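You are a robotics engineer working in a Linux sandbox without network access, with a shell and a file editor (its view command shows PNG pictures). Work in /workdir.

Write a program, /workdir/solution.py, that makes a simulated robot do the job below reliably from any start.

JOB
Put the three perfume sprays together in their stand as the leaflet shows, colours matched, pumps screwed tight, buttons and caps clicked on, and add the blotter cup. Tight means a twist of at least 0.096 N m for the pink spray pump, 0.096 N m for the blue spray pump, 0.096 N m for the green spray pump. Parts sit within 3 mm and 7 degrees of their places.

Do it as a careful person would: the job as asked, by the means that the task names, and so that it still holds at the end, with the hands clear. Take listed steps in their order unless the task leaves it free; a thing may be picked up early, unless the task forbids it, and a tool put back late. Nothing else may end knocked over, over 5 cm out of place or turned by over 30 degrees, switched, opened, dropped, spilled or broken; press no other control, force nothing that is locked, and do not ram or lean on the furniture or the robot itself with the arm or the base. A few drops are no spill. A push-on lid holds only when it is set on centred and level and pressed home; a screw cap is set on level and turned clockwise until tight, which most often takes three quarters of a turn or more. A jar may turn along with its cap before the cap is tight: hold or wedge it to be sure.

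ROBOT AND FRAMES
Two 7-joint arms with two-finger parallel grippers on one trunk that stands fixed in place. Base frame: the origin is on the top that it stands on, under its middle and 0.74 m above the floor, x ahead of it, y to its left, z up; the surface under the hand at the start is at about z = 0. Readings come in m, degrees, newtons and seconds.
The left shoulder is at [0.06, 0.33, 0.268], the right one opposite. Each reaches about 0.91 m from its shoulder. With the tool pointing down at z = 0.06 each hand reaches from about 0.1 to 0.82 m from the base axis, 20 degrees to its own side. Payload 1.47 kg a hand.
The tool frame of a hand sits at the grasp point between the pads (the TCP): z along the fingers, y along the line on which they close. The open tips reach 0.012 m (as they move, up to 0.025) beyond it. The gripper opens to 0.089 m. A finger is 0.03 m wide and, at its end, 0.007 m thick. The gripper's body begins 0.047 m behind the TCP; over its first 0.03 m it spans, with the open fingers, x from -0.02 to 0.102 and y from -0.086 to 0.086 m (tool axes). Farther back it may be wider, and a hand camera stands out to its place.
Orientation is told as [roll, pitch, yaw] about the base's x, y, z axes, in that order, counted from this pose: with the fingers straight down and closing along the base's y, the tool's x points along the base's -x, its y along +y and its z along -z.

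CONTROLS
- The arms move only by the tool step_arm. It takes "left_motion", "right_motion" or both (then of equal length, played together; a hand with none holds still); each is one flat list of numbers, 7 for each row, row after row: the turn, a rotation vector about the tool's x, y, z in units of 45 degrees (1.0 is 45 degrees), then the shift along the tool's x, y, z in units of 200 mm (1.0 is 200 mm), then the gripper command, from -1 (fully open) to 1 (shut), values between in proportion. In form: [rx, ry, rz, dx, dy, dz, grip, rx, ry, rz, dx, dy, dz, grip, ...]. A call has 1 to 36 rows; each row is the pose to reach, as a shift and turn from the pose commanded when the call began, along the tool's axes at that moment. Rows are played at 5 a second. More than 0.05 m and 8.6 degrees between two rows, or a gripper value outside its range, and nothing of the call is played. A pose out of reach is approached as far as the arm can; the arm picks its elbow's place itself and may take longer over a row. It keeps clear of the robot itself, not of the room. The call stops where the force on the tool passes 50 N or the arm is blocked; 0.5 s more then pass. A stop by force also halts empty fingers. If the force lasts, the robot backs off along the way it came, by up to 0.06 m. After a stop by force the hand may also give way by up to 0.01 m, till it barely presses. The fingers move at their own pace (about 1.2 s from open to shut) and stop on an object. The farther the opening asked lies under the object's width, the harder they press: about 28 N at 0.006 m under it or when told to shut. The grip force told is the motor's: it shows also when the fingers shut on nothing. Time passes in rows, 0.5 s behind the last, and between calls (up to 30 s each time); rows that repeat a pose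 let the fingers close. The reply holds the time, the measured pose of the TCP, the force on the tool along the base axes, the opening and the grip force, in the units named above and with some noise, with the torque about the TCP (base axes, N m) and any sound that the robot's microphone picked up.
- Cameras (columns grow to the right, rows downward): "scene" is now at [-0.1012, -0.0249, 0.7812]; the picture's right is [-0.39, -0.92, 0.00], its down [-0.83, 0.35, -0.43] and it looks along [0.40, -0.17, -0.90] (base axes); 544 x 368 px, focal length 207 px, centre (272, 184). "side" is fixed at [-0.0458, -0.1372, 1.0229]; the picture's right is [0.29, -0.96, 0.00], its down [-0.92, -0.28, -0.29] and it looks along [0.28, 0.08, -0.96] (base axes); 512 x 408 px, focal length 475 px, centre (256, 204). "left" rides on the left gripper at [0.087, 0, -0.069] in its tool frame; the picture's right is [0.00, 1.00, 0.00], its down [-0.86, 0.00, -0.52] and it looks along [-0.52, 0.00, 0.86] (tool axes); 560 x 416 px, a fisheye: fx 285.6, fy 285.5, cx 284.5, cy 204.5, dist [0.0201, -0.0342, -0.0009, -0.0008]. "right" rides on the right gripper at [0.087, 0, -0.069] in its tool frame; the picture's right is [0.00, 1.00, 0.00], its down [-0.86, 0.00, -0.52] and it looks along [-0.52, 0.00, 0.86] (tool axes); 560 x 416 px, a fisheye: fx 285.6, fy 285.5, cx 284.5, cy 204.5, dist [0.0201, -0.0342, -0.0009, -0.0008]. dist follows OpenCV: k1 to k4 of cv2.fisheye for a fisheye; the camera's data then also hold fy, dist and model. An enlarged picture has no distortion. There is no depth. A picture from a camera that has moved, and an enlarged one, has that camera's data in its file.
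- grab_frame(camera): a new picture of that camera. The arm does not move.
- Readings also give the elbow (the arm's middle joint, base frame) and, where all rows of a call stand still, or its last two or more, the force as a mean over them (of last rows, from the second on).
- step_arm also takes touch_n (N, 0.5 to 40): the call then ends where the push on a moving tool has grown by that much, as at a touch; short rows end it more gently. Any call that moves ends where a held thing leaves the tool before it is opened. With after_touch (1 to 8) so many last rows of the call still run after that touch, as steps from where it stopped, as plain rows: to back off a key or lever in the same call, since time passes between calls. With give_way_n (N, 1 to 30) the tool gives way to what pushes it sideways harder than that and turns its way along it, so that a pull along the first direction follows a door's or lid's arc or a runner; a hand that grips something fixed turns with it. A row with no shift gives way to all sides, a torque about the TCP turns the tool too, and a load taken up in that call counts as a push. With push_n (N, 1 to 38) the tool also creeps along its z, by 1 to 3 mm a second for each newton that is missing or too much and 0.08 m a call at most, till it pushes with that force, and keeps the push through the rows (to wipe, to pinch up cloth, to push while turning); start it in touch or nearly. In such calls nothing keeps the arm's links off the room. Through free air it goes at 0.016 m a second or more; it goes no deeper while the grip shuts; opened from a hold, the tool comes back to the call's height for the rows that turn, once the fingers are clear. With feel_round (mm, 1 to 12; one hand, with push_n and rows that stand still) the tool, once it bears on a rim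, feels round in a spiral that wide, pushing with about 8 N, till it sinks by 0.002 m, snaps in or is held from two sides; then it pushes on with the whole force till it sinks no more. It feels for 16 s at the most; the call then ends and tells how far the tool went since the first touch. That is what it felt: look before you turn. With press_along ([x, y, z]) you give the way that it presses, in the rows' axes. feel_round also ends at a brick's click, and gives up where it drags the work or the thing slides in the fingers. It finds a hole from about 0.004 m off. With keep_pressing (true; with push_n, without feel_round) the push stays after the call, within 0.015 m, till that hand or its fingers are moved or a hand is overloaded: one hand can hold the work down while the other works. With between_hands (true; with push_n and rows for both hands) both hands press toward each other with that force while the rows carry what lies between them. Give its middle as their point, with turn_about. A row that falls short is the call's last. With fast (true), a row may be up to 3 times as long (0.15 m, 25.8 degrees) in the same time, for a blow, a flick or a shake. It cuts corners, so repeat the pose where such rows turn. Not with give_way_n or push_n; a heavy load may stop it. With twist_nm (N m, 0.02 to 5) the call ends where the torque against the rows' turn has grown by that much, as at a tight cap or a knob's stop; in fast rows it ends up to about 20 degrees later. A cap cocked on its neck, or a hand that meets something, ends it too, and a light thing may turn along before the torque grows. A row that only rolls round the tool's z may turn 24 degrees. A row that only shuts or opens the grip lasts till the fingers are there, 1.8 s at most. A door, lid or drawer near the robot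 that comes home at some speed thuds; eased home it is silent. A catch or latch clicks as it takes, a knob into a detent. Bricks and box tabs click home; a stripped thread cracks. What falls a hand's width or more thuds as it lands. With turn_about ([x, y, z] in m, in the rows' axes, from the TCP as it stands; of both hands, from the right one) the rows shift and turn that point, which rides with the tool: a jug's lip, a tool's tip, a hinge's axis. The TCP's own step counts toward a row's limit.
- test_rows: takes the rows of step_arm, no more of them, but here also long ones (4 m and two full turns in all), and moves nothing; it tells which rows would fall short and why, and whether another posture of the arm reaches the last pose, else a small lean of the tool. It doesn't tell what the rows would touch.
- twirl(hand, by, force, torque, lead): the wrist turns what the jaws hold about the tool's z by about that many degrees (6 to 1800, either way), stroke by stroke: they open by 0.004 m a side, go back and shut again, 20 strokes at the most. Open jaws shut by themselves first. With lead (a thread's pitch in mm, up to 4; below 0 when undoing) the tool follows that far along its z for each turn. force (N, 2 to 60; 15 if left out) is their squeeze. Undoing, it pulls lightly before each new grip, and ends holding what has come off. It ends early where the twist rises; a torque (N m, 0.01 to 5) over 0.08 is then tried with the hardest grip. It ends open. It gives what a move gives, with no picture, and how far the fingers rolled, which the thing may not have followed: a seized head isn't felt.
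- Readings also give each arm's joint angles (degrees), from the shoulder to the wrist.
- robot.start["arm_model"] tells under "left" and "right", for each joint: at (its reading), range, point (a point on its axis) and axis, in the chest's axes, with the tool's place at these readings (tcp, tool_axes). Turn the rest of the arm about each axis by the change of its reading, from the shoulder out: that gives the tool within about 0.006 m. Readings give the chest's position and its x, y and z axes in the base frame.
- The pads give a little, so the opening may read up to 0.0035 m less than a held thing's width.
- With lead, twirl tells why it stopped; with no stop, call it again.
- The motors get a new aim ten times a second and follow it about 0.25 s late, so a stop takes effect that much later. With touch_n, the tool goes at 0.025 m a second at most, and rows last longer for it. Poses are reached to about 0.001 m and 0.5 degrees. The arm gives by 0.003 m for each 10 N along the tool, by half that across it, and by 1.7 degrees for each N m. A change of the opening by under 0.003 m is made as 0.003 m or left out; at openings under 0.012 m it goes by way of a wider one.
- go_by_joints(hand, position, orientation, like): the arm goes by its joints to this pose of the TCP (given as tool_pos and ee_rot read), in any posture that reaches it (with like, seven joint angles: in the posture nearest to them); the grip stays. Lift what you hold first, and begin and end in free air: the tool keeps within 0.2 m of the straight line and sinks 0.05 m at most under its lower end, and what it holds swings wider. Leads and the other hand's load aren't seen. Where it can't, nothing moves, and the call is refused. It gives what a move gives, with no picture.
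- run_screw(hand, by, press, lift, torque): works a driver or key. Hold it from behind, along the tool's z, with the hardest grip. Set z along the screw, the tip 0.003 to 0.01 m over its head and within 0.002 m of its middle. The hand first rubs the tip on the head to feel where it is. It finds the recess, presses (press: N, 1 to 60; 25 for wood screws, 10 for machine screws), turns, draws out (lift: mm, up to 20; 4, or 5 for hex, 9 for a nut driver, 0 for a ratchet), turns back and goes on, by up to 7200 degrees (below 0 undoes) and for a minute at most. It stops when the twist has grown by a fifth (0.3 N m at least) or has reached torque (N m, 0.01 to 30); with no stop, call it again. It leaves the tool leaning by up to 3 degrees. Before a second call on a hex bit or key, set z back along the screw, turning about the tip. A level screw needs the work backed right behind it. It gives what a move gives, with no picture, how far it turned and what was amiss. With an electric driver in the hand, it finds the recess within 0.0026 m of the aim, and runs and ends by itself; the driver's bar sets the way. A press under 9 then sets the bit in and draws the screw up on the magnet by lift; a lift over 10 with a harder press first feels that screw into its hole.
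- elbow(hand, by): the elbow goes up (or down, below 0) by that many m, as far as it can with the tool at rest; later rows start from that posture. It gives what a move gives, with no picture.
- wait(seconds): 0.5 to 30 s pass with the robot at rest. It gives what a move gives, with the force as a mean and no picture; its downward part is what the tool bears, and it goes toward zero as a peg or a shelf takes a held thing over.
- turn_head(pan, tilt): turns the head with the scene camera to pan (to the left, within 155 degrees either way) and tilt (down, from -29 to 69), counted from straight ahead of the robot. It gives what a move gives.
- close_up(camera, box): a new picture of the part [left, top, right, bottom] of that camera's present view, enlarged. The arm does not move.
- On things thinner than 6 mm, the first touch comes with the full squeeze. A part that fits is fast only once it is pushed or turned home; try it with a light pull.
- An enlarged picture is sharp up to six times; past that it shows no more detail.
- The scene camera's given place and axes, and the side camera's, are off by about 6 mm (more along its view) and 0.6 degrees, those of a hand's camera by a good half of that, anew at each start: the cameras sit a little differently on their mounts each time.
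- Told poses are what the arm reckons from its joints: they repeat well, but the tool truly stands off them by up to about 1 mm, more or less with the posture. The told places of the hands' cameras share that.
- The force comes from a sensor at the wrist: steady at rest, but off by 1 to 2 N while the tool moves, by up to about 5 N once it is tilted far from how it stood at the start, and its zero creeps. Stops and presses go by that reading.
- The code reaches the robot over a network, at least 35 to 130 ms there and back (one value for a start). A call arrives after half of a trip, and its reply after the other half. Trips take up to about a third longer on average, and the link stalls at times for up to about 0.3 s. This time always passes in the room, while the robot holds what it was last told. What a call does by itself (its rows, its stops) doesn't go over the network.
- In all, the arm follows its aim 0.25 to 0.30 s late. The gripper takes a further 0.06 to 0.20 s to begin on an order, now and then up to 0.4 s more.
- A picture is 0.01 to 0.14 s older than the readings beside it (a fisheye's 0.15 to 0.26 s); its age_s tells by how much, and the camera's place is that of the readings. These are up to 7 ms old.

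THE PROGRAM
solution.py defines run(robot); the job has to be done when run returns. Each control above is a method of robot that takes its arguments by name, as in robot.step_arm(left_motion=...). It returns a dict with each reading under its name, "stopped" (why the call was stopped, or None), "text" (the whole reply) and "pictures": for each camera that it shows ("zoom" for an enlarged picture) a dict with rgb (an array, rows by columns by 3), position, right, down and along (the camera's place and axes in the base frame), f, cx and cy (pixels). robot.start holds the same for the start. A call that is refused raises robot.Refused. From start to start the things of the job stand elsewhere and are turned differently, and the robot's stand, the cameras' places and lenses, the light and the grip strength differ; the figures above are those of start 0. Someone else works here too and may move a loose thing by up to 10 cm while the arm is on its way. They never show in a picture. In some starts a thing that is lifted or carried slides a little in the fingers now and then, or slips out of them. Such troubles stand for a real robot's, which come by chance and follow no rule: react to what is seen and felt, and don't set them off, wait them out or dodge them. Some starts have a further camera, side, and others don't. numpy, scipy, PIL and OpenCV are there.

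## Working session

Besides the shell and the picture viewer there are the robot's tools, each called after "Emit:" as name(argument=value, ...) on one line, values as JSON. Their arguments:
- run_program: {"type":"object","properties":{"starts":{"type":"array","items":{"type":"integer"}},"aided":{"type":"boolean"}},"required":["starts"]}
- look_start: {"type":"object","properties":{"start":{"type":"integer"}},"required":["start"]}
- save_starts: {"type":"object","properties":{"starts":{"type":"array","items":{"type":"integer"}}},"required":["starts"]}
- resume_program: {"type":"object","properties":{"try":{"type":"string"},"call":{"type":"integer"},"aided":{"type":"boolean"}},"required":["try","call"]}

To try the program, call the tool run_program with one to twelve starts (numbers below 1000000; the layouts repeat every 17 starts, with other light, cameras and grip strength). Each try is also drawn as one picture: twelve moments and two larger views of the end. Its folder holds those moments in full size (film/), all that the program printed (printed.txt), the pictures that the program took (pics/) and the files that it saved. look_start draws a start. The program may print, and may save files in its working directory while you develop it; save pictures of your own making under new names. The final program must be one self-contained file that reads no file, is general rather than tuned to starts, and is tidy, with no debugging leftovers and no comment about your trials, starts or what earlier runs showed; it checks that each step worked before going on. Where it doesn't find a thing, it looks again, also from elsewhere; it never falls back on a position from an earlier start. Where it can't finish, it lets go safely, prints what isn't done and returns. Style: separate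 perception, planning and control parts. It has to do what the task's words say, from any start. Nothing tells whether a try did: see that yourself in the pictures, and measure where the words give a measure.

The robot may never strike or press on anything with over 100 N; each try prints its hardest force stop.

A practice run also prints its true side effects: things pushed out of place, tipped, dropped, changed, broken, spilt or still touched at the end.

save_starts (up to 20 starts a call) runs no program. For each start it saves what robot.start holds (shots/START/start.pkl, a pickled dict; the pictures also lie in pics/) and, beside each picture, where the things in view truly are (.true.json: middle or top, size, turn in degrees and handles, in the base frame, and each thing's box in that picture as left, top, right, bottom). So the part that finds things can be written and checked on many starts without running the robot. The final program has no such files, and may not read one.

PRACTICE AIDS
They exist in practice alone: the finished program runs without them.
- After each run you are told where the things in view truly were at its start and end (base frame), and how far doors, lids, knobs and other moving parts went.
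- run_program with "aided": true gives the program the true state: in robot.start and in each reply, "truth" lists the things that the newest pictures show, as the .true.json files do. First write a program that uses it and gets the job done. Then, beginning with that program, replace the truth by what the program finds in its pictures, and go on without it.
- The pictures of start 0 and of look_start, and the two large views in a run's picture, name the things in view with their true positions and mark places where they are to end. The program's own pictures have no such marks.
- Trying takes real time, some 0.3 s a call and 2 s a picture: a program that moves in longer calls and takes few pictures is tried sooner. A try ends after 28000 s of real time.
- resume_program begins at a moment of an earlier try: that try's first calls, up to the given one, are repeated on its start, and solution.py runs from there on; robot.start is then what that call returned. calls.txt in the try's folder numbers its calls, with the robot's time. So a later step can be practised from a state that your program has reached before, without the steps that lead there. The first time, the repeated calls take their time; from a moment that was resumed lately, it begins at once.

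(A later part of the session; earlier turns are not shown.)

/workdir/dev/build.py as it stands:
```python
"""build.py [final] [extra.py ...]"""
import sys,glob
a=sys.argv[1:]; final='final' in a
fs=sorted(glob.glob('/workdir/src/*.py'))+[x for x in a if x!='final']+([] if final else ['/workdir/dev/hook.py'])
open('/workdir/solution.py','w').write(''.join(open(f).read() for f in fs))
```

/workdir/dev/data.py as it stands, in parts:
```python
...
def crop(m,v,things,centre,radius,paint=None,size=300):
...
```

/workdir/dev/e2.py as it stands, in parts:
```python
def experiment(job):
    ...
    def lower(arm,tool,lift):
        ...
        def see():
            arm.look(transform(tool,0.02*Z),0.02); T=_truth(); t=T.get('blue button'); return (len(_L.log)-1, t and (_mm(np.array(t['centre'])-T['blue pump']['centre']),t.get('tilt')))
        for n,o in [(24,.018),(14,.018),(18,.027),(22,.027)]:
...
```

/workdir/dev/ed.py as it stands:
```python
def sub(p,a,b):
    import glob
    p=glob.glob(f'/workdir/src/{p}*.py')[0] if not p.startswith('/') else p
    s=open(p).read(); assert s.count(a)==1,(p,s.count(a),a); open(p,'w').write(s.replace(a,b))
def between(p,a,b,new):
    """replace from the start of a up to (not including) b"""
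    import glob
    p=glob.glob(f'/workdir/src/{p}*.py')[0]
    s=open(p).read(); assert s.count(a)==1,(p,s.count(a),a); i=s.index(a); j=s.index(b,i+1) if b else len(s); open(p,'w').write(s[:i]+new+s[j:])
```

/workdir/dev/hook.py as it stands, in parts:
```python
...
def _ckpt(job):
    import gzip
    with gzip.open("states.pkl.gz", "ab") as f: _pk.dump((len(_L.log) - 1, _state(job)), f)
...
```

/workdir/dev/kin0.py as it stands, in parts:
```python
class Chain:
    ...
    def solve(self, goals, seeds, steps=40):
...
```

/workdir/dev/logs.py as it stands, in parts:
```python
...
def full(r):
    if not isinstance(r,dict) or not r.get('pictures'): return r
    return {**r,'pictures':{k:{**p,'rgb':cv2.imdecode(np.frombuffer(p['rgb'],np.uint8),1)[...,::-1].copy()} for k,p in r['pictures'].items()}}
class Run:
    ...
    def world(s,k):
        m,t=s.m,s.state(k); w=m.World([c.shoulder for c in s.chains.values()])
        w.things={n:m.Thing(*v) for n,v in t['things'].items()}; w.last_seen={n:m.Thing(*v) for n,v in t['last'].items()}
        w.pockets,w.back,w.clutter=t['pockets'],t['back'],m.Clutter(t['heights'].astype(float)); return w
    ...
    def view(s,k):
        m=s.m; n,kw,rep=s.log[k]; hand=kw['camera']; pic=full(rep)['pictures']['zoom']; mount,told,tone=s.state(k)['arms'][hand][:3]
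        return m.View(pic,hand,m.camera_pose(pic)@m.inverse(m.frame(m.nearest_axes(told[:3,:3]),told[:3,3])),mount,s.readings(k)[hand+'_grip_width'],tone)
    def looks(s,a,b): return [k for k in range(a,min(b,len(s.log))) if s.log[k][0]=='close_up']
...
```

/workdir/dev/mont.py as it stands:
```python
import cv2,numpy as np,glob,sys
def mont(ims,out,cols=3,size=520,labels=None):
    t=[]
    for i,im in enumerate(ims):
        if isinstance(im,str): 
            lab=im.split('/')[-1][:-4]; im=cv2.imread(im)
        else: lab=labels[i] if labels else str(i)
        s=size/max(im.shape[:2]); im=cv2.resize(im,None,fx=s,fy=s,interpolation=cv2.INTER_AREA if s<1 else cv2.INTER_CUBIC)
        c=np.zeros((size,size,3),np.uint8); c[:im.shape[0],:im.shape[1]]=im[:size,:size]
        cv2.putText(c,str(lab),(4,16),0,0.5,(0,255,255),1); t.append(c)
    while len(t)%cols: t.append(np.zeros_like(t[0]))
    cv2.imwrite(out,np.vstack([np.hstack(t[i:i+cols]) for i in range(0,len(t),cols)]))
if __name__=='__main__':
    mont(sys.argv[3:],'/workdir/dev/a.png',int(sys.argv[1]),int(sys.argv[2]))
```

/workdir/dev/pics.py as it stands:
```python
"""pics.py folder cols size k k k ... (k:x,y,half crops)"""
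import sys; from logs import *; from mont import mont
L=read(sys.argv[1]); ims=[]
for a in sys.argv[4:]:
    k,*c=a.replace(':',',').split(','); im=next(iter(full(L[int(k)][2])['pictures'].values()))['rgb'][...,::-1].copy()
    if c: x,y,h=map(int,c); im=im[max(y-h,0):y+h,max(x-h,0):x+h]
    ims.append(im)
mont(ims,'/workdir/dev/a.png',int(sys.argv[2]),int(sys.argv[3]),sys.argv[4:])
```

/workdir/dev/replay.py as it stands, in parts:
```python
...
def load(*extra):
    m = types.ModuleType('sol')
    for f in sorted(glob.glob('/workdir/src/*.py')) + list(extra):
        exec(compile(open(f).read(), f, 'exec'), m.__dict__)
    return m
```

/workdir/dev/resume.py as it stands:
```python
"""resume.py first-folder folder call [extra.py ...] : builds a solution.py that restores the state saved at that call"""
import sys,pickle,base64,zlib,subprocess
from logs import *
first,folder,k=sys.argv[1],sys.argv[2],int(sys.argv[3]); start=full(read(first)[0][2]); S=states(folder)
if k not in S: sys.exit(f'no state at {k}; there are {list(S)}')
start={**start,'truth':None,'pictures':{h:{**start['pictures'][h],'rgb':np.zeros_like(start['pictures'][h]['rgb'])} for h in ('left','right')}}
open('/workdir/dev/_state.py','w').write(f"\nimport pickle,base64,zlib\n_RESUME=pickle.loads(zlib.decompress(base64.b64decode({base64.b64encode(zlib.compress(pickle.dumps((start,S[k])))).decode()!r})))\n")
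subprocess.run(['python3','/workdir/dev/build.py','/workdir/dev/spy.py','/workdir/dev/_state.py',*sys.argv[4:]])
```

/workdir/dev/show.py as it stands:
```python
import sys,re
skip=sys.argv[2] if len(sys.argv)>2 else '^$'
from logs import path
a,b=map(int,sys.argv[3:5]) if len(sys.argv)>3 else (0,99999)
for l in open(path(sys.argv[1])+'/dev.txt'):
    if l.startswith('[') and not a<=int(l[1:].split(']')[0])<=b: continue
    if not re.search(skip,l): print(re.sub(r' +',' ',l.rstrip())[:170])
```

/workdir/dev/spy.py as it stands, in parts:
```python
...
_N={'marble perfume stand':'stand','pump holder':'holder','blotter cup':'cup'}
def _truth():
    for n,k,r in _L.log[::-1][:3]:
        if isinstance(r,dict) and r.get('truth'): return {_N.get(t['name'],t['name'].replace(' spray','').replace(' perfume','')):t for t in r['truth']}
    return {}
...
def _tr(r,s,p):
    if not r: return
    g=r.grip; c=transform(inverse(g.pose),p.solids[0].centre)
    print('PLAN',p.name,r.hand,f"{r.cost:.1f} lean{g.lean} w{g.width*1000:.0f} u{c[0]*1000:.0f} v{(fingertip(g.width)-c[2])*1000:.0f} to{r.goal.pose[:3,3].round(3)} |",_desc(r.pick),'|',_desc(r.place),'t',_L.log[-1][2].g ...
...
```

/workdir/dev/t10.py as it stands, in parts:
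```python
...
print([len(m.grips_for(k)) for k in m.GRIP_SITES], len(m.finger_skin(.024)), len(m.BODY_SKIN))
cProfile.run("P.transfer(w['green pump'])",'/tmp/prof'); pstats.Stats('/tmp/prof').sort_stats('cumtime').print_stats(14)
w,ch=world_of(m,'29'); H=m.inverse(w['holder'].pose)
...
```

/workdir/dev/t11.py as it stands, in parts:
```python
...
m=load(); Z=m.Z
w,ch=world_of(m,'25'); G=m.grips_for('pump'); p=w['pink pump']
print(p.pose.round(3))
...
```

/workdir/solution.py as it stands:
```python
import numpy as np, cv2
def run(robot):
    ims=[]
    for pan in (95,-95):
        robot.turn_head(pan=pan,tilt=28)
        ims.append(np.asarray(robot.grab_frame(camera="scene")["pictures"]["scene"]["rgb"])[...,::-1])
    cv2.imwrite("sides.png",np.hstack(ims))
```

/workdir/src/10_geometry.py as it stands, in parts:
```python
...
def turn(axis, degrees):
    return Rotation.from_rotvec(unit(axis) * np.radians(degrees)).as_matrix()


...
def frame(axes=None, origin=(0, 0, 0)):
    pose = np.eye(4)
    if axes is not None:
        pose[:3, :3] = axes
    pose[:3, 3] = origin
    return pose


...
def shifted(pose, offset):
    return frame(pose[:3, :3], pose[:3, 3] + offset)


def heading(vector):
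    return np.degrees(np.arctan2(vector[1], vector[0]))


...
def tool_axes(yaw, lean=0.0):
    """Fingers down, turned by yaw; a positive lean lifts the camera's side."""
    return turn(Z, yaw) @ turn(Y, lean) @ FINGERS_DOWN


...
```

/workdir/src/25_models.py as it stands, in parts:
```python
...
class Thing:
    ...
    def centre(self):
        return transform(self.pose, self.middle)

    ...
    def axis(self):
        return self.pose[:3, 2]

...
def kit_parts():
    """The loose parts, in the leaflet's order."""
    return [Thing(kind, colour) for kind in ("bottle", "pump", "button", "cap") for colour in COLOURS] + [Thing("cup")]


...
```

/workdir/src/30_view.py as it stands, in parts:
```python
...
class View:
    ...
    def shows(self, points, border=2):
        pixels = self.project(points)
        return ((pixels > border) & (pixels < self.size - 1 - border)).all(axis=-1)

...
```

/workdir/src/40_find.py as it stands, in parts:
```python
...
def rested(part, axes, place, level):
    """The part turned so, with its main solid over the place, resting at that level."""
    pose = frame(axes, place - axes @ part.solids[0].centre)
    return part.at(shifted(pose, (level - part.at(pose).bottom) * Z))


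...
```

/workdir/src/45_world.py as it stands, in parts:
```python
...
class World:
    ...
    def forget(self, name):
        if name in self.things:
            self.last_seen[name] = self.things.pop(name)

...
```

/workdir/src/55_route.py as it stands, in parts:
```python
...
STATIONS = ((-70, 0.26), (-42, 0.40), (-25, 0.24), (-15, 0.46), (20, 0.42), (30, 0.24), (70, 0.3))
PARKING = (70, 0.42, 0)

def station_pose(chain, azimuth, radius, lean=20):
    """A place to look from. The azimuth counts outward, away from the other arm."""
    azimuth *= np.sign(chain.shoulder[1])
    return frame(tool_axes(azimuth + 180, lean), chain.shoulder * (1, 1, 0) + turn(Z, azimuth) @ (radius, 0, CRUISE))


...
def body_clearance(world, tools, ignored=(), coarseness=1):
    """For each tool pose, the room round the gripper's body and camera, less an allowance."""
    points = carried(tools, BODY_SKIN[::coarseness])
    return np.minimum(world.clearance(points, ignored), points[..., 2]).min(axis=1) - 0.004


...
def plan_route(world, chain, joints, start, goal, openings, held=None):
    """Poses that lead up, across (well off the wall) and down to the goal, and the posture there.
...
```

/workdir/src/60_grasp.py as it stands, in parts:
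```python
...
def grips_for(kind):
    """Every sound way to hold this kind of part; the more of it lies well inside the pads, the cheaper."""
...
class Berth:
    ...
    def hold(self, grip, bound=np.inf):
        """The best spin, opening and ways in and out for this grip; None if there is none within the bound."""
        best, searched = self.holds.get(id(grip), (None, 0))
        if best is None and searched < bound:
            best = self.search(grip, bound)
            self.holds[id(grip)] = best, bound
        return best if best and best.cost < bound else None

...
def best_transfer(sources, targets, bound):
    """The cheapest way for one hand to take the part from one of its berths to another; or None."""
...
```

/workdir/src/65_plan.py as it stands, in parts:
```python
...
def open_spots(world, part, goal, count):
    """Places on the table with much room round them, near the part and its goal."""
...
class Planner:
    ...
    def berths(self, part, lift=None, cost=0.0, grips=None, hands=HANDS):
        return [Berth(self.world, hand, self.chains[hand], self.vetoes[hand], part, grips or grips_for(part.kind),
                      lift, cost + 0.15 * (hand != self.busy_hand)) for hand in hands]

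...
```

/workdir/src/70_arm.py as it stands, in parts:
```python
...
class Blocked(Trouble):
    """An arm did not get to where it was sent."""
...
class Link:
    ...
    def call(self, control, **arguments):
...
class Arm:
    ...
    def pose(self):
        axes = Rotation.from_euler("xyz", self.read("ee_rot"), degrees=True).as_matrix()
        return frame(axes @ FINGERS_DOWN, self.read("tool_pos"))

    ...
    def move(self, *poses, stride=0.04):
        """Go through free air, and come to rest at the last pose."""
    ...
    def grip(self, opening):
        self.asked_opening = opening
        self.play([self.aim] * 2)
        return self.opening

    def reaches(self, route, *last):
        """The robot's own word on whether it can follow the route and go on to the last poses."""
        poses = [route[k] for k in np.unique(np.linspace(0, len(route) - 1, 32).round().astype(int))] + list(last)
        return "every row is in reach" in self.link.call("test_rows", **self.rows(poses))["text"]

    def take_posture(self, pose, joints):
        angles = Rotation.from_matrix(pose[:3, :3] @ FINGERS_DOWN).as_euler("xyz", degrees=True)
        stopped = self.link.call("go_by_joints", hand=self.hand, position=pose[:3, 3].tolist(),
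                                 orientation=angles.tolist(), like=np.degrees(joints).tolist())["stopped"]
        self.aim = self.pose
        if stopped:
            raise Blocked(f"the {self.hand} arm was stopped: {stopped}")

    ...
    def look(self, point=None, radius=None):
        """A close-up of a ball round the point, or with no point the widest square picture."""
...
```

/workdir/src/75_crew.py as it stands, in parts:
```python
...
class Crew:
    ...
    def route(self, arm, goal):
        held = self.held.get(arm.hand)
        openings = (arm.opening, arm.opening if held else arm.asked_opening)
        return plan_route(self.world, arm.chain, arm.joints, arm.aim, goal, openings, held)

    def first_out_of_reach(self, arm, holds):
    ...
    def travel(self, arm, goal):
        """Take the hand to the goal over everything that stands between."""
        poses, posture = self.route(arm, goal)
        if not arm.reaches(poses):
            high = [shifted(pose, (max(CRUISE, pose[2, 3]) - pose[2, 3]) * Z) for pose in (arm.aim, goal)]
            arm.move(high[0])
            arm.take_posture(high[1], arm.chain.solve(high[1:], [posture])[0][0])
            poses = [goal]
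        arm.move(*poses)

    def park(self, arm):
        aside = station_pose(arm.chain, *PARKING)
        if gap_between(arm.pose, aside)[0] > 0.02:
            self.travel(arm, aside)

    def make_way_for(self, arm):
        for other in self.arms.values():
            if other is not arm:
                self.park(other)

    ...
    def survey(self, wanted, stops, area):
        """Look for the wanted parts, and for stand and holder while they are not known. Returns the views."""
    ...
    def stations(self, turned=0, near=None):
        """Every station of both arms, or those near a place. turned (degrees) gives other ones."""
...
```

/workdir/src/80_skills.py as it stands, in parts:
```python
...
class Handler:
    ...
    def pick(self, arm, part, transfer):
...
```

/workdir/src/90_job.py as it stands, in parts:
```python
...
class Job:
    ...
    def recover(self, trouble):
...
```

View /workdir/dev/a.png

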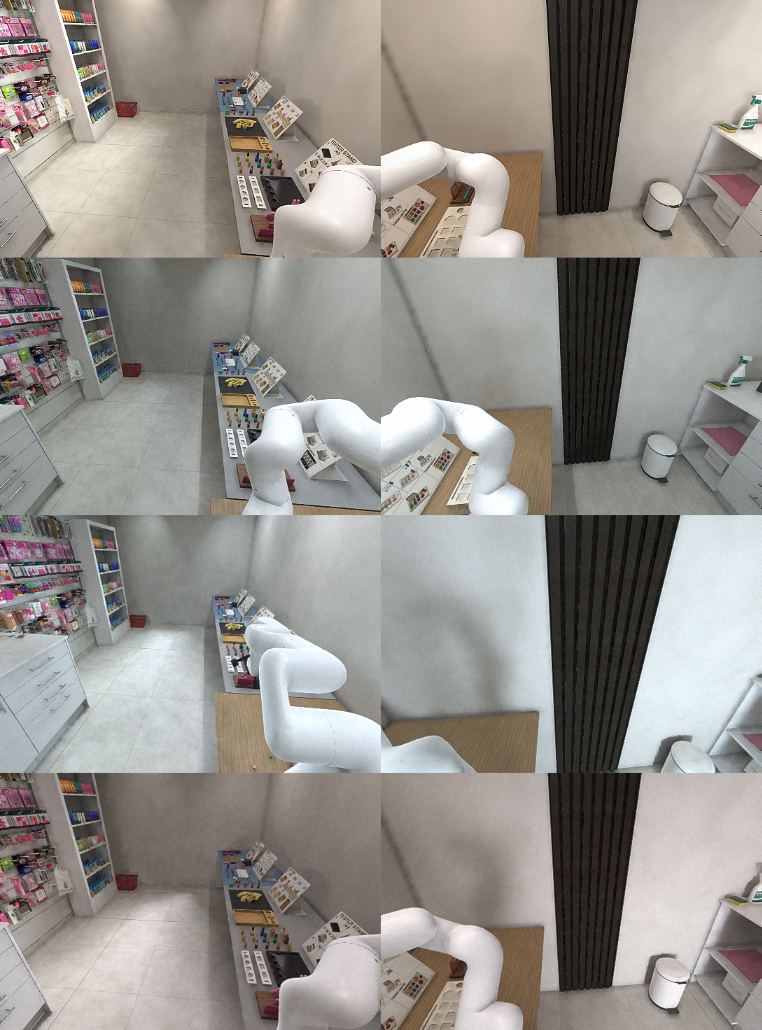

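```bash
cd /workdir && ls runs/030_start25/pics; cat runs/030_start25/pics/*scene*.json | tr -d '\n ' | cut -c1-1200; echo; python3 -c "
import cv2,numpy as np
cv2.imwrite('dev/a.png',np.hstack([cv2.imread(f'runs/030_start{s}/sides.png')[:,544:] for s in (17,25)]))"
```

```text
000_left.json
000_left.png
000_right.json
000_right.png
000_scene.json
000_scene.png
000_side.json
000_side.png
002_scene.json
002_scene.png
004_scene.json
004_scene.png
{"position":[-0.1076,0.0445,0.7857],"right":[0.6483,-0.7614,0.0],"down":[-0.6638,-0.5653,-0.4897],"along":[0.3728,0.3175,-0.8719],"f":245.8,"cx":272.0,"cy":184.0,"age_s":0.033}{"position":[-0.1684,0.096,0.8341],"right":[0.9961,0.0881,0.0],"down":[0.0414,-0.4677,-0.8829],"along":[-0.0778,0.8795,-0.4695],"f":245.8,"cx":272.0,"cy":184.0,"age_s":0.031}{"position":[-0.1685,-0.096,0.8341],"right":[-0.9961,0.0883,0.0],"down":[0.0415,0.4676,-0.883],"along":[-0.078,-0.8795,-0.4694],"f":245.8,"cx":272.0,"cy":184.0,"age_s":0.046}
```

View /workdir/dev/a.png

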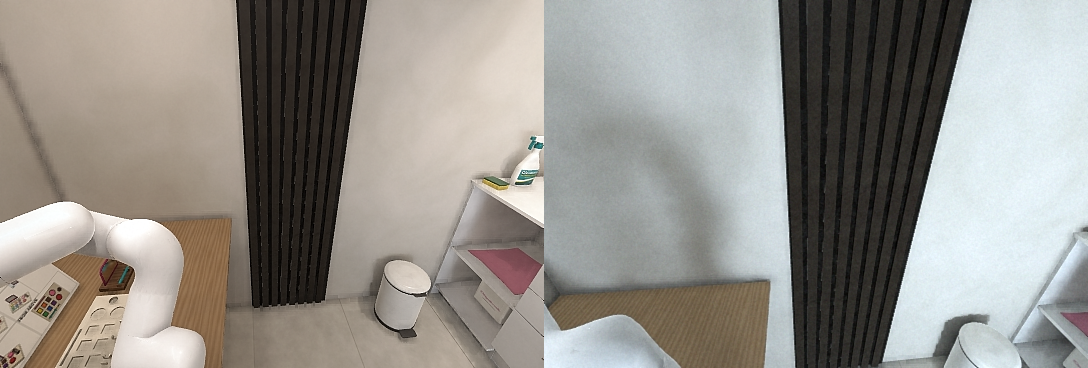

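```bash
cd /workdir && python3 - <<'E'
import json,numpy as np
def hit(s,px,z):
    c=json.load(open(f'runs/030_start{s}/pics/004_scene.json')); d=np.array(c['along'])+np.array(c['right'])*(px[0]-c['cx'])/c['f']+np.array(c['down'])*(px[1]-c['cy'])/c['f']
    p=np.array(c['position']); return (p+d*(z-p[2])/d[2]).round(3)
print(17,hit(17,(231,218),0),hit(17,(120,222),0),hit(17,(240,307),-.74),hit(17,(360,297),-.74))
print(25,hit(25,(225,281),0),hit(25,(30,293),0),hit(25,(380,362),-.74))
E
python3 - <<'E'
import glob,json,numpy as np
for s in range(17):
    f=glob.glob(f'/workdir/shots/{s}/pics/*scene*true.json')
    if f:
        T=json.load(open(f[0])); T=T if isinstance(T,list) else T.get('things',T)
        print(s,[(t['name'][:14],np.round(t.get('centre',t.get('middle')),2).tolist()[:2]) for t in T if 'stand' in t['name'] and 'marble' in t['name']],end='; ')
E
```

```text
17 [-0.051 -1.288  0.   ] [ 0.533 -1.303  0.   ] [-0.057 -1.298 -0.74 ] [-0.897 -1.304 -0.74 ]
25 [-0.037 -0.822  0.   ] [ 0.724 -0.831  0.   ] [-0.858 -0.809 -0.74 ]
0 [('marble perfume', [0.26, -0.04])]; 1 [('marble perfume', [0.32, -0.14])]; 2 [('marble perfume', [0.32, -0.04])]; 3 [('marble perfume', [0.31, 0.01])]; 4 [('marble perfume', [0.28, -0.0])]; 5 [('marble perfume', [0.32, 0.01])]; 6 [('marble perfume', [0.3, -0.04])]; 7 [('marble perfume', [0.32, -0.1])]; 8 [('marble perfume', [0.32, 0.4])]; 9 [('marble perfume', [0.31, -0.11])]; 10 [('marble perfume', [0.31, -0.05])]; 11 [('marble perfume', [0.33, -0.07])]; 12 [('marble perfume', [0.36, -0.03])]; 13 [('marble perfume', [0.32, -0.1])]; 14 [('marble perfume', [0.32, 0.0])]; 15 [('marble perfume', [0.31, -0.01])]; 16 [('marble perfume', [0.32, 0.0])]; 
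```

```bash
cd /workdir
cat > dev/e11.py <<'E'

def run(robot):
    job=Job(robot); c=job.crew; L,Rr=c.arms['left'],c.arms['right']
    for arm in c.arms.values(): arm.move(shifted(arm.pose, (CRUISE - arm.pose[2, 3]) * Z))
    def pk(az,r,cam,z=CRUISE):
        az*=-1; p=Rr.chain.shoulder*(1,1,0)+turn(Z,az)@(r,0,z); return frame(tool_axes(az+180+cam),p)
    c.travel(Rr,pk(70,.42,0)); c.travel(L,frame(tool_axes(130),(0.3,0,0.33)))
    for spec in ((70,.42,0),(45,.42,0),(45,.5,90),(40,.56,90),(70,.56,0),(110,.42,0)):
        c.travel(Rr,pk(*spec)); out=''
        for place in ((0.14,-0.234,0.008),(0.18,-0.3,0.008),(0.3,-0.39,0.008),(0.04,-0.17,0.008)):
            for yaw in (60,120,180,240):
                for lean in (-30,0,30):
                    g=frame(tool_axes(yaw,lean),place); up=shifted(g,0.1*Z)
                    route=plan_route(c.world.__class__ and _W,L.chain,L.joints,L.aim,up,(0.03,))[0]
                    out+='+' if L.reaches(route,g) else '.'
            out+=' '
        print(spec,np.degrees(Rr.joints).round(),out)
class _W:
    back=2.0
    clearance=staticmethod(lambda p,*a: np.full(p.shape[:-1],0.2))
E
python3 dev/build.py final dev/e11.py
```

```text
(no output)
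```

Emit:
run_program(starts=[22], aided=true)

```text
start 22: the program ran to its end; ended at 92 s after 309 calls; force stops 0; side effects: none; picture: runs/031_start22/film.png
truly, at the start (base frame, m): marble perfume stand middle [0.318, 0.014, 0.014], turned -85.0 degrees; pink perfume bottle middle [0.21, 0.151, 0.031], turned 45.0 degrees; blue perfume bottle middle [0.272, 0.245, 0.031], turned -176.0 degrees; green perfume bottle middle [0.079, 0.068, 0.031], turned 154.0 degrees; blotter cup middle [0.403, -0.268, 0.042], turned -107.0 degrees; pink spray pump middle [0.168, 0.053, 0.012], turned 162.0 degrees; pink spray button middle [0.14, -0.234, 0.007], turned -39.0 degrees; pink spray cap middle [0.449, 0.078, 0.014], turned 166.0 degrees; blue spray pump middle [0.334, -0.325, 0.012], turned -168.0 degrees; blue spray button middle [0.465, -0.009, 0.007], turned -153.0 degrees; blue spray cap middle [0.22, 0.253, 0.014], turned -154.0 degrees; green spray pump middle [0.211, -0.069, 0.012], turned 65.0 degrees; green spray button middle [0.254, 0.366, 0.007], turned 133.0 degrees; green spray cap middle [0.466, 0.299, 0.014], turned -142.0 degrees; pump holder middle [0.32, -0.19, 0.025], turned -90.0 degrees; perfume spray leaflet middle [0.605, -0.042, 0.133], turned -90.0 degrees
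truly, at the end (base frame, m): marble perfume stand middle [0.318, 0.014, 0.014], turned -85.0 degrees; pink perfume bottle middle [0.21, 0.151, 0.031], turned 45.0 degrees; blue perfume bottle middle [0.272, 0.245, 0.031], turned -176.0 degrees; green perfume bottle middle [0.079, 0.068, 0.031], turned 154.0 degrees; blotter cup middle [0.403, -0.268, 0.042], turned -107.0 degrees; pink spray pump middle [0.168, 0.053, 0.012], turned 162.0 degrees; pink spray cap middle [0.449, 0.078, 0.014], turned 166.0 degrees; blue spray pump middle [0.334, -0.325, 0.012], turned -168.0 degrees; blue spray button middle [0.465, -0.009, 0.007], turned -153.0 degrees; blue spray cap middle [0.22, 0.253, 0.014], turned -154.0 degrees; green spray pump middle [0.211, -0.069, 0.012], turned 65.0 degrees; green spray button middle [0.254, 0.366, 0.007], turned 133.0 degrees; green spray cap middle [0.466, 0.299, 0.014], turned -142.0 degrees; pump holder middle [0.32, -0.19, 0.025], turned -90.0 degrees; perfume spray leaflet middle [0.605, -0.042, 0.133], turned -90.0 degrees
(70, 0.42, 0) [-16. -17. -45. 107. -12.  85.  10.] ............ ......+..... ..+..+...+.. ............ 
(45, 0.42, 0) [ -6. -14. -34. 107.  -8.  85.   7.] .........+.. ......+..... ..+..+...+.. .........+.. 
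(45, 0.5, 90) [ -6.   6. -42.  90.   4.  86. -93.] .........+.. ......+..... ..+..+...+.. .........+.. 
(40, 0.56, 90) [ -9.  22. -42.  72.  15.  91. -99.] ............ ......+..... ..+..+...+.. .........+.. 
(70, 0.56, 0) [-26.  31. -66.  70.  28.  95. -16.] ............ ......+..... ..+......+.. ............ 
(110, 0.42, 0) [  -0.   24. -124.  106.   20.   88.  -18.] .........+.. ......+..... ..+..+...+.. .........+..
```

```bash
cd /workdir && cat runs/031_start22/printed.txt
```

```text
(70, 0.42, 0) [-16. -17. -45. 107. -12.  85.  10.] ............ ......+..... ..+..+...+.. ............ 
(45, 0.42, 0) [ -6. -14. -34. 107.  -8.  85.   7.] .........+.. ......+..... ..+..+...+.. .........+.. 
(45, 0.5, 90) [ -6.   6. -42.  90.   4.  86. -93.] .........+.. ......+..... ..+..+...+.. .........+.. 
(40, 0.56, 90) [ -9.  22. -42.  72.  15.  91. -99.] ............ ......+..... ..+..+...+.. .........+.. 
(70, 0.56, 0) [-26.  31. -66.  70.  28.  95. -16.] ............ ......+..... ..+......+.. ............ 
(110, 0.42, 0) [  -0.   24. -124.  106.   20.   88.  -18.] .........+.. ......+..... ..+..+...+.. .........+.. 
```

```bash
cd /workdir && export PYTHONPATH=dev:$PYTHONPATH OMP_NUM_THREADS=1 && python3 - <<'E'
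from ed import *
sub('55','PARKING = (70, 0.42, 0)','PARKING = (50, 0.42, 0)')
sub('75','''arm.aim, goal, openings, held)
''','''arm.aim, goal, openings, held)[0]
''')
between('75','        poses, posture = self.route(arm, goal)','    def park(','''        poses = self.route(arm, goal)
        if not arm.reaches(poses):
            self.unwind(arm)
            poses = self.route(arm, goal)
            if not arm.reaches(poses):
                raise Blocked(f"the {arm.hand} arm can't reach a pose")
        arm.move(*poses)

    def unwind(self, arm):
        """Bring the arm into its plain posture, in a place that is high up and far from the wall."""
        plain = shifted(station_pose(arm.chain, 0, 0.28, 0), 0.06 * Z)
        arm.move(*self.route(arm, frame(arm.aim[:3, :3], plain[:3, 3])))
        arm.take_posture(plain, arm.chain.solve([plain])[0][0])

''')
E
cat > dev/e12.py <<'E'

def _show(job,name):
    t=_truth().get(name); print('TRUTH',name,t and {k:v for k,v in t.items() if k not in('name','box')})
def _move(job,p,axes_list,spots=4):
    P=job.planner; best=None
    for spot in open_spots(job.world,p,p.centre,spots):
        for axes in axes_list:
            r=best_transfer(P.berths(p),P.berths(rested(p,axes,spot,0.0),0.03),best.cost if best else 16)
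            best=r or best
        if best and best.cost<7: break
    _tr(best,P,p)
    if not best: print('NONE'); return
    P.busy_hand=best.hand; job.grip=best.grip
    job.handler.pick(job.arm,p,best); job.handler.place(job.arm,best.goal,best.place)
    job.arm.look(best.goal.centre,0.04); _show(job,p.name)
    return job.world[p.name]
def experiment(job):
    for name in ('pink cap','green button','blue cap','pink button'):
        try:
            p=job.world[name]
            p=_move(job,p,[turn(Z,y)@turn(Y,90) for y in range(0,360,45)])
            if p and name.startswith(('pink cap','green')): p=_move(job,p,[turn(Y,180)])
        except Trouble as t:
            print('T',t); job.recover(t)
    _ckpt(job)
    names=('pink cap','green button','blue cap','pink button')
    old={n:job.world[n] for n in names if n in job.world}
    for n in names: job.world.forget(n)
    job.crew.survey([p for p in kit_parts() if p.name in names],job.crew.stations(),WORK_AREA)
    for n in names:
        if n in job.world: print('FOUND',n,job.world[n].centre.round(4),job.world[n].axis.round(2),n in old and (old[n].centre.round(4),old[n].axis.round(2)))
    for n,p in old.items():
        for lean in (0,30):
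            for yaw in (180,90,270):
                arm=job.crew.arms['left' if p.centre[1]>0 else 'right']; az=heading(p.centre-arm.chain.shoulder)
                tool=frame(tool_axes(az+yaw,-lean)); tool[:3,3]=p.centre-0.09*tool[:3,2]+0.02*Z
                if body_clearance(job.world,[tool]).min()<0.02: continue
                try:
                    job.crew.make_way_for(arm); job.crew.travel(arm,tool); arm.look(p.centre,0.03); print('LOOK',n,lean,yaw)
                except Trouble as t: print('T',t)
    _ckpt(job)
E
python3 dev/resume.py 024_start26 024_start26 320 dev/e12.py
```

```text
(no output)
```

Emit:
resume_program(try="024_start26", call=320, aided=true)

```text
start 26: the program ran to its end; ended at 834 s after 263 calls; force stops 0; side effects: none; picture: runs/032_start26/film.png
truly, at the start (base frame, m): marble perfume stand middle [0.306, -0.109, 0.014], turned -84.0 degrees; pink perfume bottle middle [0.426, -0.096, 0.031], turned 60.0 degrees; blue perfume bottle middle [0.324, 0.08, 0.031], turned 57.0 degrees; green perfume bottle middle [0.22, -0.106, 0.031], turned -89.0 degrees; blotter cup middle [0.186, -0.343, 0.042], turned -33.0 degrees; pink spray pump middle [0.31, -0.467, 0.012], turned 127.0 degrees; pink spray button middle [0.396, 0.031, 0.007], turned 137.0 degrees; pink spray cap middle [0.223, 0.06, 0.014], turned -52.0 degrees; blue spray pump middle [0.243, -0.171, 0.012], turned -32.0 degrees; blue spray button middle [0.258, 0.165, 0.007], turned -103.0 degrees; blue spray cap middle [0.373, 0.211, 0.014], turned -148.0 degrees; green spray pump middle [0.41, -0.261, 0.012], turned 107.0 degrees; green spray button middle [0.424, -0.185, 0.007], turned 7.0 degrees; green spray cap middle [0.311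, 0.187, 0.014], turned -63.0 degrees; powder brush middle [0.445, -0.517, 0.034], turned -90.0 degrees; pump holder middle [0.32, -0.29, 0.025], turned -90.0 degrees
truly, at the end (base frame, m):
```

```bash
cd /workdir && python3 dev/show.py 032 'meas|feel|hold'
```

```text
[0] PLAN pink cap right 5.6 lean-30 w24 u-6 v1 to[0.186 0.075 0.012] | c1.2 tilt30 cam75 o38 e1 l1 | c2.9 tilt60 cam180 o38 e1 l1 t 429.2
[26] TRUTH pink cap {'centre': [0.199, 0.075, 0.012], 'size': [0.024, 0.024, 0.027], 'yaw': 89.0, 'tilt': 89, 'foot_top_z': [-0.005, 0.029]}
[26] PLAN pink cap right 6.1 lean-120 w24 u-3 v1 to[0.2 0.075 0.027] | c2.0 tilt30 cam180 o38 e1 l1 | c2.7 tilt60 cam180 o38 e1 l1 t None
[48] TRUTH pink cap None
[48] NONE
[48] PLAN blue cap right 4.8 lean60 w24 u-3 v1 to[0.488 0.25 0.012] | c2.2 tilt60 cam105 o38 e1 l1 | c1.2 tilt30 cam180 o38 e1 l1 t None
[70] TRUTH blue cap None
[70] NONE
[185] FOUND pink cap [0.1996 0.0756 0.0135] [-0. -0. 1.] (array([0.2 , 0.075 , 0.0135]), array([ 0., 0., -1.]))
[185] FOUND green button [ 0.4244 -0.1853 0.0065] [-0. -0. 1.] (array([ 0.424 , -0.1855, 0.0065]), array([-0., -0., 1.]))
[185] FOUND blue cap [0.4753 0.2474 0.012 ] [ 1. -0. -0.] (array([0.475, 0.25 , 0.012]), array([-1., 0., 0.]))
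[185] FOUND pink button [0.3959 0.0319 0.0065] [ 0. -0. 1.] (array([0.3958, 0.0319, 0.0065]), array([ 0., -0., 1.]))
[192] LOOK pink cap 0 180
[195] LOOK pink cap 0 90
[199] LOOK pink cap 0 270
[202] LOOK pink cap 30 270
[209] LOOK green button 0 90
[214] LOOK green button 0 270
[217] LOOK green button 30 270
[225] LOOK blue cap 0 180
[228] LOOK blue cap 0 90
[232] LOOK blue cap 0 270
[235] LOOK blue cap 30 180
[239] LOOK blue cap 30 90
[243] LOOK blue cap 30 270
[247] LOOK pink button 0 180
[250] LOOK pink button 0 90
[254] LOOK pink button 0 270
[258] LOOK pink button 30 90
[263] LOOK pink button 30 270
[263] real s 368 cpu 34 MB 469 {'test_rows': 25, 'step_arm': 248, 'close_up': 63}
```

```bash
cd /workdir && export OMP_NUM_THREADS=1 && python3 dev/pics.py 032 6 210 26 48 70 192 195 202 209 217 225 228 232 235 239 243 247 250 258 263
```

```text
(no output)
```

View /workdir/dev/a.png

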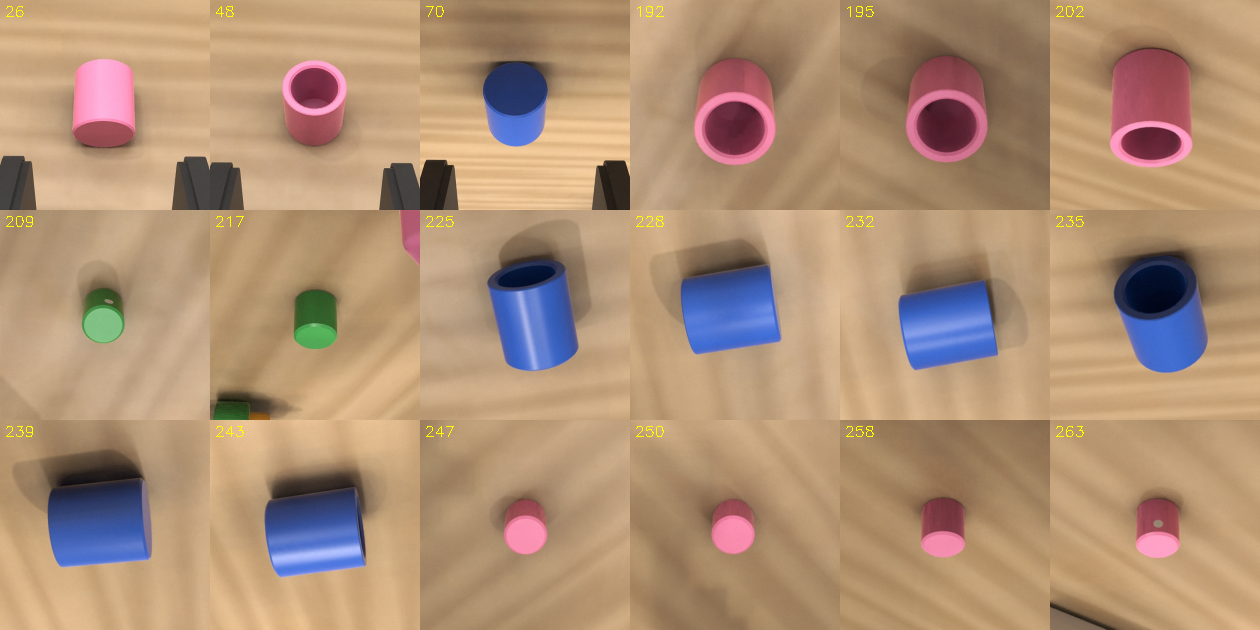

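```bash
cd /workdir && export PYTHONPATH=dev:$PYTHONPATH OMP_NUM_THREADS=1 && cat > dev/e13.py <<'E'

def _drop(job,name,rng):
    P=job.planner; p=job.world[name]; best=None
    for b in P.berths(p):
        for g in sorted(grips_for(p.kind),key=lambda g:g.cost):
            if not np.isfinite(b.least[g.lean,g.spins]): continue
            h=b.hold(g,(best.cost if best else 12)-g.cost)
            if h: best=Transfer(g.cost+h.cost,b.hand,g,h,h,p)
    P.busy_hand=best.hand; job.grip=best.grip; arm=job.arm
    job.handler.pick(arm,p,best)
    spot=open_spots(job.world,p,arm.chain.shoulder+0.25*X,1)[0]
    az=heading(spot-arm.chain.shoulder)
    job.crew.travel(arm,frame(tool_axes(az+180+rng.uniform(-60,60),rng.uniform(-40,40)),spot+rng.uniform(.06,.12)*Z))
    job.crew.link.sounds.clear(); arm.grip(0.06); job.crew.link.call('wait',seconds=2); del job.crew.held[arm.hand]
    job.world.put(rested(p,np.eye(3),spot,0)); arm.look()
    t=_truth().get(name); print('DROP',name,arm.pose[:3,3].round(3),t and (t['centre'],t['yaw'],t.get('tilt')),job.crew.link.sounds)
    if t: job.world.put(rested(p,np.eye(3),np.array(t['centre'])*(1,1,0),0))
def experiment(job):
    rng=np.random.default_rng(int(job.world['stand'].centre[0]*1e4))
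    names=[n for n in ('pink button','green button','blue button','pink cap','green cap','blue cap','pink pump','green pump','green bottle','pink bottle','cup')]
    for name in names:
        try: _drop(job,name,rng)
        except Trouble as t: print('T',name,t); job.recover(t)
    for n in names: job.world.forget(n)
    _ckpt(job)
    job.crew.survey([p for p in kit_parts() if p.name in names],job.crew.stations(),WORK_AREA)
    T={}
    for n,k,r in _L.log[-130:]:
        if isinstance(r,dict): T.update({_N.get(t['name'],t['name'].replace(' spray','').replace(' perfume','')):t for t in r.get('truth') or []})
    for n in names:
        t=T.get(n); p=job.world.things.get(n)
        print('FOUND',n,p and (p.centre.round(3),p.axis.round(2)),t and (t['centre'],t['yaw'],t.get('tilt')))
    _ckpt(job)
E
python3 dev/resume.py 024_start26 024_start26 320 dev/e13.py
```

```text
(no output)
```

Emit:
resume_program(try="024_start26", call=320, aided=true)

```text
start 26: the program ran to its end; ended at 898 s after 388 calls; force stops 0; side effects: none; picture: runs/033_start26/film.png
truly, at the start (base frame, m): marble perfume stand middle [0.306, -0.109, 0.014], turned -84.0 degrees; pink perfume bottle middle [0.426, -0.096, 0.031], turned 60.0 degrees; blue perfume bottle middle [0.324, 0.08, 0.031], turned 57.0 degrees; green perfume bottle middle [0.22, -0.106, 0.031], turned -89.0 degrees; blotter cup middle [0.186, -0.343, 0.042], turned -33.0 degrees; pink spray pump middle [0.31, -0.467, 0.012], turned 127.0 degrees; pink spray button middle [0.396, 0.031, 0.007], turned 137.0 degrees; pink spray cap middle [0.223, 0.06, 0.014], turned -52.0 degrees; blue spray pump middle [0.243, -0.171, 0.012], turned -32.0 degrees; blue spray button middle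 [0.258, 0.165, 0.007], turned -103.0 degrees; blue spray cap middle [0.373, 0.211, 0.014], turned -148.0 degrees; green spray pump middle [0.41, -0.261, 0.012], turned 107.0 degrees; green spray button middle [0.424, -0.185, 0.007], turned 7.0 degrees; green spray cap middle [0.311, 0.187, 0.014], turned -63.0 degrees; powder brush middle [0.445, -0.517, 0.034], turned -90.0 degrees; pump holder middle [0.32, -0.29, 0.025], turned -90.0 degrees
truly, at the end (base frame, m): marble perfume stand middle [0.306, -0.109, 0.014], turned -84.0 degrees; pink perfume bottle middle [0.475, 0.374, 0.031], turned 180.0 degrees; blue perfume bottle middle [0.303, -0.078, 0.043], turned 98.0 degrees; green perfume bottle middle [0.156, -0.112, 0.031], turned -34.0 degrees; blotter cup middle [0.129, -0.555, 0.017], turned 71.0 degrees; pink spray pump middle [0.316, -0.399, 0.018], turned 63.0 degrees; pink spray button middle [0.518, 0.284, 0.007], turned -164.0 degrees; pink spray cap middle [0.108, 0.055, 0.012], turned -62.0 degrees; blue spray pump middle [0.303, -0.078, 0.062], turned 70.0 degrees; blue spray button middle [0.342, 0.106, 0.006], turned -100.0 degrees; blue spray cap middle [0.433, 0.198, 0.014], turned -138.0 degrees; green spray pump middle [0.305, 0.257, 0.012], turned -30.0 degrees; green spray button middle [0.381, 0.328, 0.007], turned 58.0 degrees; green spray cap middle [0.194, 0.126, 0.014], turned -13.0 degrees; stepped side middle [0.215, 0.67, 0.083], turned -90.0 degrees; stepped side middle [0.215, 0.625, 0.083], turned -90.0 degrees
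```

```bash
cd /workdir && python3 dev/show.py 033 'meas|feel|hold'; export PYTHONPATH=dev:$PYTHONPATH; python3 dev/resume.py 024_start22 024_start22 345 dev/e13.py
```

```text
[19] DROP pink button [0.525 0.3 0.066] ([0.518, 0.284, 0.007], -164.0, 180) []
[37] DROP green button [0.324 0.325 0.092] ([0.381, 0.328, 0.007], 58.0, 0) []
[57] DROP blue button [0.375 0.1 0.088] ([0.342, 0.106, 0.006], -100.0, 90) []
[73] DROP pink cap [0.2 0.1 0.119] ([0.108, 0.055, 0.012], -62.0, 89) ['heard: thud']
[89] DROP green cap [0.25 0.15 0.082] ([0.194, 0.126, 0.014], -13.0, 180) []
[105] DROP blue cap [0.425 0.2 0.109] ([0.433, 0.198, 0.014], -138.0, 0) []
[123] DROP pink pump [ 0.302 -0.4 0.113] ([0.316, -0.399, 0.018], 63.0, 117) []
[143] T green pump the left arm can't reach a pose
[143] Trouble: the left arm can't reach a pose.
[168] DROP green bottle [ 0.175 -0.124 0.072] ([0.156, -0.112, 0.031], -34.0, 0) []
[185] T pink bottle the left arm can't reach a pose
[185] Trouble: the left arm can't reach a pose.
[189] AIM error [178.6,-391.0]
[216] DROP cup [ 0.126 -0.575 0.074] ([0.129, -0.555, 0.017], 71.0, 90) []
[388] FOUND pink button (array([0.518, 0.284, 0.007]), array([ 0., -0., 1.])) ([0.518, 0.284, 0.007], -164.0, 180)
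[388] FOUND green button (array([0.381, 0.329, 0.006]), array([-0., 0., 1.])) ([0.381, 0.328, 0.007], 58.0, 0)
[388] FOUND blue button (array([0.342, 0.106, 0.007]), array([ 0., -0., 1.])) ([0.342, 0.106, 0.006], -100.0, 90)
[388] FOUND pink cap (array([0.108, 0.055, 0.012]), array([ 0.89, 0.45, -0. ])) ([0.108, 0.055, 0.012], -62.0, 89)
[388] FOUND green cap (array([0.194, 0.126, 0.013]), array([0., 0., 1.])) ([0.194, 0.126, 0.014], -13.0, 180)
[388] FOUND blue cap (array([0.433, 0.198, 0.013]), array([-0., 0., 1.])) ([0.433, 0.198, 0.014], -138.0, 0)
[388] FOUND pink pump None ([0.316, -0.399, 0.018], 63.0, 117)
[388] FOUND green pump (array([0.305, 0.257, 0.012]), array([-0.5 , -0.87, -0. ])) ([0.305, 0.257, 0.012], -30.0, 90)
[388] FOUND green bottle (array([ 0.156, -0.112, 0.031]), array([-0., 0., 1.])) ([0.156, -0.112, 0.031], -34.0, 0)
[388] FOUND pink bottle (array([0.475, 0.375, 0.03 ]), array([-0., 0., 1.])) ([0.475, 0.374, 0.031], 180.0, 0)
[388] FOUND cup (array([ 0.129, -0.555, 0.017]), array([-0.95, 0.32, -0. ])) ([0.129, -0.555, 0.017], 71.0, 90)
[388] real s 485 cpu 28 MB 530 {'test_rows': 19, 'step_arm': 303, 'close_up': 116, 'wait': 13, 'go_by_joints': 9}
```

Emit:
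resume_program(try="024_start22", call=345, aided=true)

```text
start 22: the program ran to its end; ended at 936 s after 380 calls; force stops 0; side effects: none; picture: runs/034_start22/film.png
truly, at the start (base frame, m): marble perfume stand middle [0.318, 0.014, 0.014], turned -85.0 degrees; pink perfume bottle middle [0.21, 0.151, 0.031], turned 45.0 degrees; blue perfume bottle middle [0.272, 0.245, 0.031], turned -176.0 degrees; green perfume bottle middle [0.079, 0.068, 0.031], turned 154.0 degrees; blotter cup middle [0.403, -0.268, 0.042], turned -107.0 degrees; pink spray pump middle [0.168, 0.053, 0.012], turned 162.0 degrees; pink spray button middle [0.14, -0.234, 0.007], turned -39.0 degrees; pink spray cap middle [0.449, 0.078, 0.014], turned 166.0 degrees; blue spray pump middle [0.334, -0.325, 0.012], turned -168.0 degrees; blue spray button middle [0.465, -0.009, 0.007], turned -153.0 degrees; blue spray cap middle [0.22, 0.253, 0.014], turned -154.0 degrees; green spray pump middle [0.211, -0.069, 0.012], turned 65.0 degrees; green spray button middle [0.254, 0.366, 0.007], turned 133.0 degrees; green spray cap middle [0.466, 0.299, 0.014], turned -142.0 degrees; pump holder middle [0.32, -0.19, 0.025], turned -90.0 degrees; perfume spray leaflet middle [0.605, -0.042, 0.133], turned -90.0 degrees
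truly, at the end (base frame, m): marble perfume stand middle [0.318, 0.014, 0.014], turned -85.0 degrees; pink perfume bottle middle [0.123, -0.123, 0.031], turned 95.0 degrees; blue perfume bottle middle [0.315, 0.044, 0.043], turned -83.0 degrees; green perfume bottle middle [0.199, -0.049, 0.031], turned 54.0 degrees; blotter cup middle [0.45, -0.282, 0.017], turned -38.0 degrees; pink spray pump middle [0.131, 0.106, 0.011], turned -145.0 degrees; pink spray button middle [0.161, -0.327, 0.007], turned -38.0 degrees; pink spray cap middle [0.358, 0.356, 0.012], turned -28.0 degrees; blue spray pump middle [0.315, 0.044, 0.062], turned 46.0 degrees; blue spray button middle [0.389, 0.273, 0.007], turned 52.0 degrees; blue spray cap middle [0.433, 0.18, 0.012], turned 136.0 degrees; green spray pump middle [0.304, 0.221, 0.012], turned -152.0 degrees; green spray button middle [0.343, 0.403, 0.006], turned 132.0 degrees; green spray cap middle [0.609, 0.426, 0.014], turned 41.0 degrees; tester stand sign middle [0.215, 0.68, 0.039], turned -180.0 degrees; slotted holder middle [0.215, 0.725, 0.01], turned -90.0 degrees
```

```bash
cd /workdir && python3 dev/show.py 034 'meas|feel|hold'
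```

```text
[11] T pink button the pink button is not seen where it was
[11] Trouble: the pink button is not seen where it was.
[29] DROP green button [0.325 0.375 0.07 ] ([0.343, 0.403, 0.006], 132.0, 90) []
[49] DROP blue button [0.35 0.25 0.067] ([0.389, 0.273, 0.007], 52.0, 0) []
[67] DROP pink cap [0.3 0.325 0.099] ([0.358, 0.356, 0.012], -28.0, 89) []
[83] DROP green cap [0.525 0.375 0.085] ([0.609, 0.426, 0.014], 41.0, 180) []
[104] DROP blue cap [0.276 0.25 0.119] ([0.433, 0.18, 0.012], 136.0, 89) ['heard: thud']
[125] DROP pink pump [0.175 0.025 0.112] ([0.131, 0.106, 0.011], -145.0, 87) ['heard: thud']
[148] DROP green pump [0.301 0.25 0.118] ([0.304, 0.221, 0.012], -152.0, 90) []
[170] DROP green bottle [ 0.2 -0.05 0.077] ([0.199, -0.049, 0.031], 54.0, 0) []
[186] DROP pink bottle [ 0.125 -0.125 0.06 ] ([0.123, -0.123, 0.031], 95.0, 0) []
[203] DROP cup [ 0.424 -0.3 0.066] ([0.45, -0.282, 0.017], -38.0, 90) []
[380] FOUND pink button (array([ 0.162, -0.325, 0.006]), array([-0., -0., 1.])) ([0.161, -0.327, 0.007], -38.0, 0)
[380] FOUND green button (array([0.344, 0.403, 0.007]), array([ 0.75, 0.67, -0. ])) ([0.343, 0.403, 0.006], 132.0, 90)
[380] FOUND blue button (array([0.389, 0.273, 0.007]), array([-0., -0., 1.])) ([0.389, 0.273, 0.007], 52.0, 0)
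[380] FOUND pink cap (array([0.358, 0.356, 0.012]), array([0.54, 0.84, 0. ])) ([0.358, 0.356, 0.012], -28.0, 89)
[380] FOUND green cap (array([0.609, 0.425, 0.014]), array([-0., -0., 1.])) ([0.609, 0.426, 0.014], 41.0, 180)
[380] FOUND blue cap (array([0.433, 0.18 , 0.012]), array([ 0.69, 0.72, -0. ])) ([0.433, 0.18, 0.012], 136.0, 89)
[380] FOUND pink pump (array([0.131, 0.107, 0.012]), array([ 0.53, -0.85, 0. ])) ([0.131, 0.106, 0.011], -145.0, 87)
[380] FOUND green pump (array([0.305, 0.221, 0.012]), array([-0.48, 0.88, -0. ])) ([0.304, 0.221, 0.012], -152.0, 90)
[380] FOUND green bottle (array([ 0.2 , -0.049, 0.03 ]), array([-0., 0., 1.])) ([0.199, -0.049, 0.031], 54.0, 0)
[380] FOUND pink bottle (array([ 0.124, -0.123, 0.03 ]), array([-0., 0., 1.])) ([0.123, -0.123, 0.031], 95.0, 0)
[380] FOUND cup (array([ 0.451, -0.282, 0.017]), array([ 0.62, 0.79, -0. ])) ([0.45, -0.282, 0.017], -38.0, 90)
[380] real s 451 cpu 25 MB 523 {'test_rows': 16, 'step_arm': 289, 'close_up': 110, 'wait': 14, 'go_by_joints': 1}
```

```bash
cd /workdir && export PYTHONPATH=dev:$PYTHONPATH OMP_NUM_THREADS=1
python3 dev/build.py && cat > dev/t22.py <<'E'
from logs import *
from data import crop
R=Run('033','024_start26'); m=R.m; w=R.world(388); R2=Run('034','024_start22'); w2=R2.world(380)
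rows=[]
for r,W,a,names in ((R,w,216,('blue button','pink button')),(R2,w2,203,('green button','blue button'))):
    V=[r.view(k) for k in r.looks(a,999)]; V=[v for v in V if v.f>800]
    for n in names:
        p=W[n]; near=[v for v in V if v.shows(p.centre,150)][:6]
        ims=[crop(m,v,[],p.centre,0.014,size=200) for v in near]; rows.append(np.hstack(ims+[np.zeros((200,200,3),np.uint8)]*(6-len(ims))))
        print(n,[round(v.f/np.linalg.norm(v.eye-p.centre)/1000,1) for v in near])
cv2.imwrite('dev/a.png',np.vstack(rows))
E
python3 dev/t22.py
```

```text
blue button [np.float64(3.1), np.float64(3.6), np.float64(2.8), np.float64(3.0)]
pink button [np.float64(1.9), np.float64(2.9), np.float64(3.4), np.float64(2.3)]
green button [np.float64(2.3), np.float64(3.4), np.float64(2.6), np.float64(2.8), np.float64(3.0), np.float64(3.0)]
blue button [np.float64(2.7), np.float64(2.8), np.float64(3.2), np.float64(2.8)]
```

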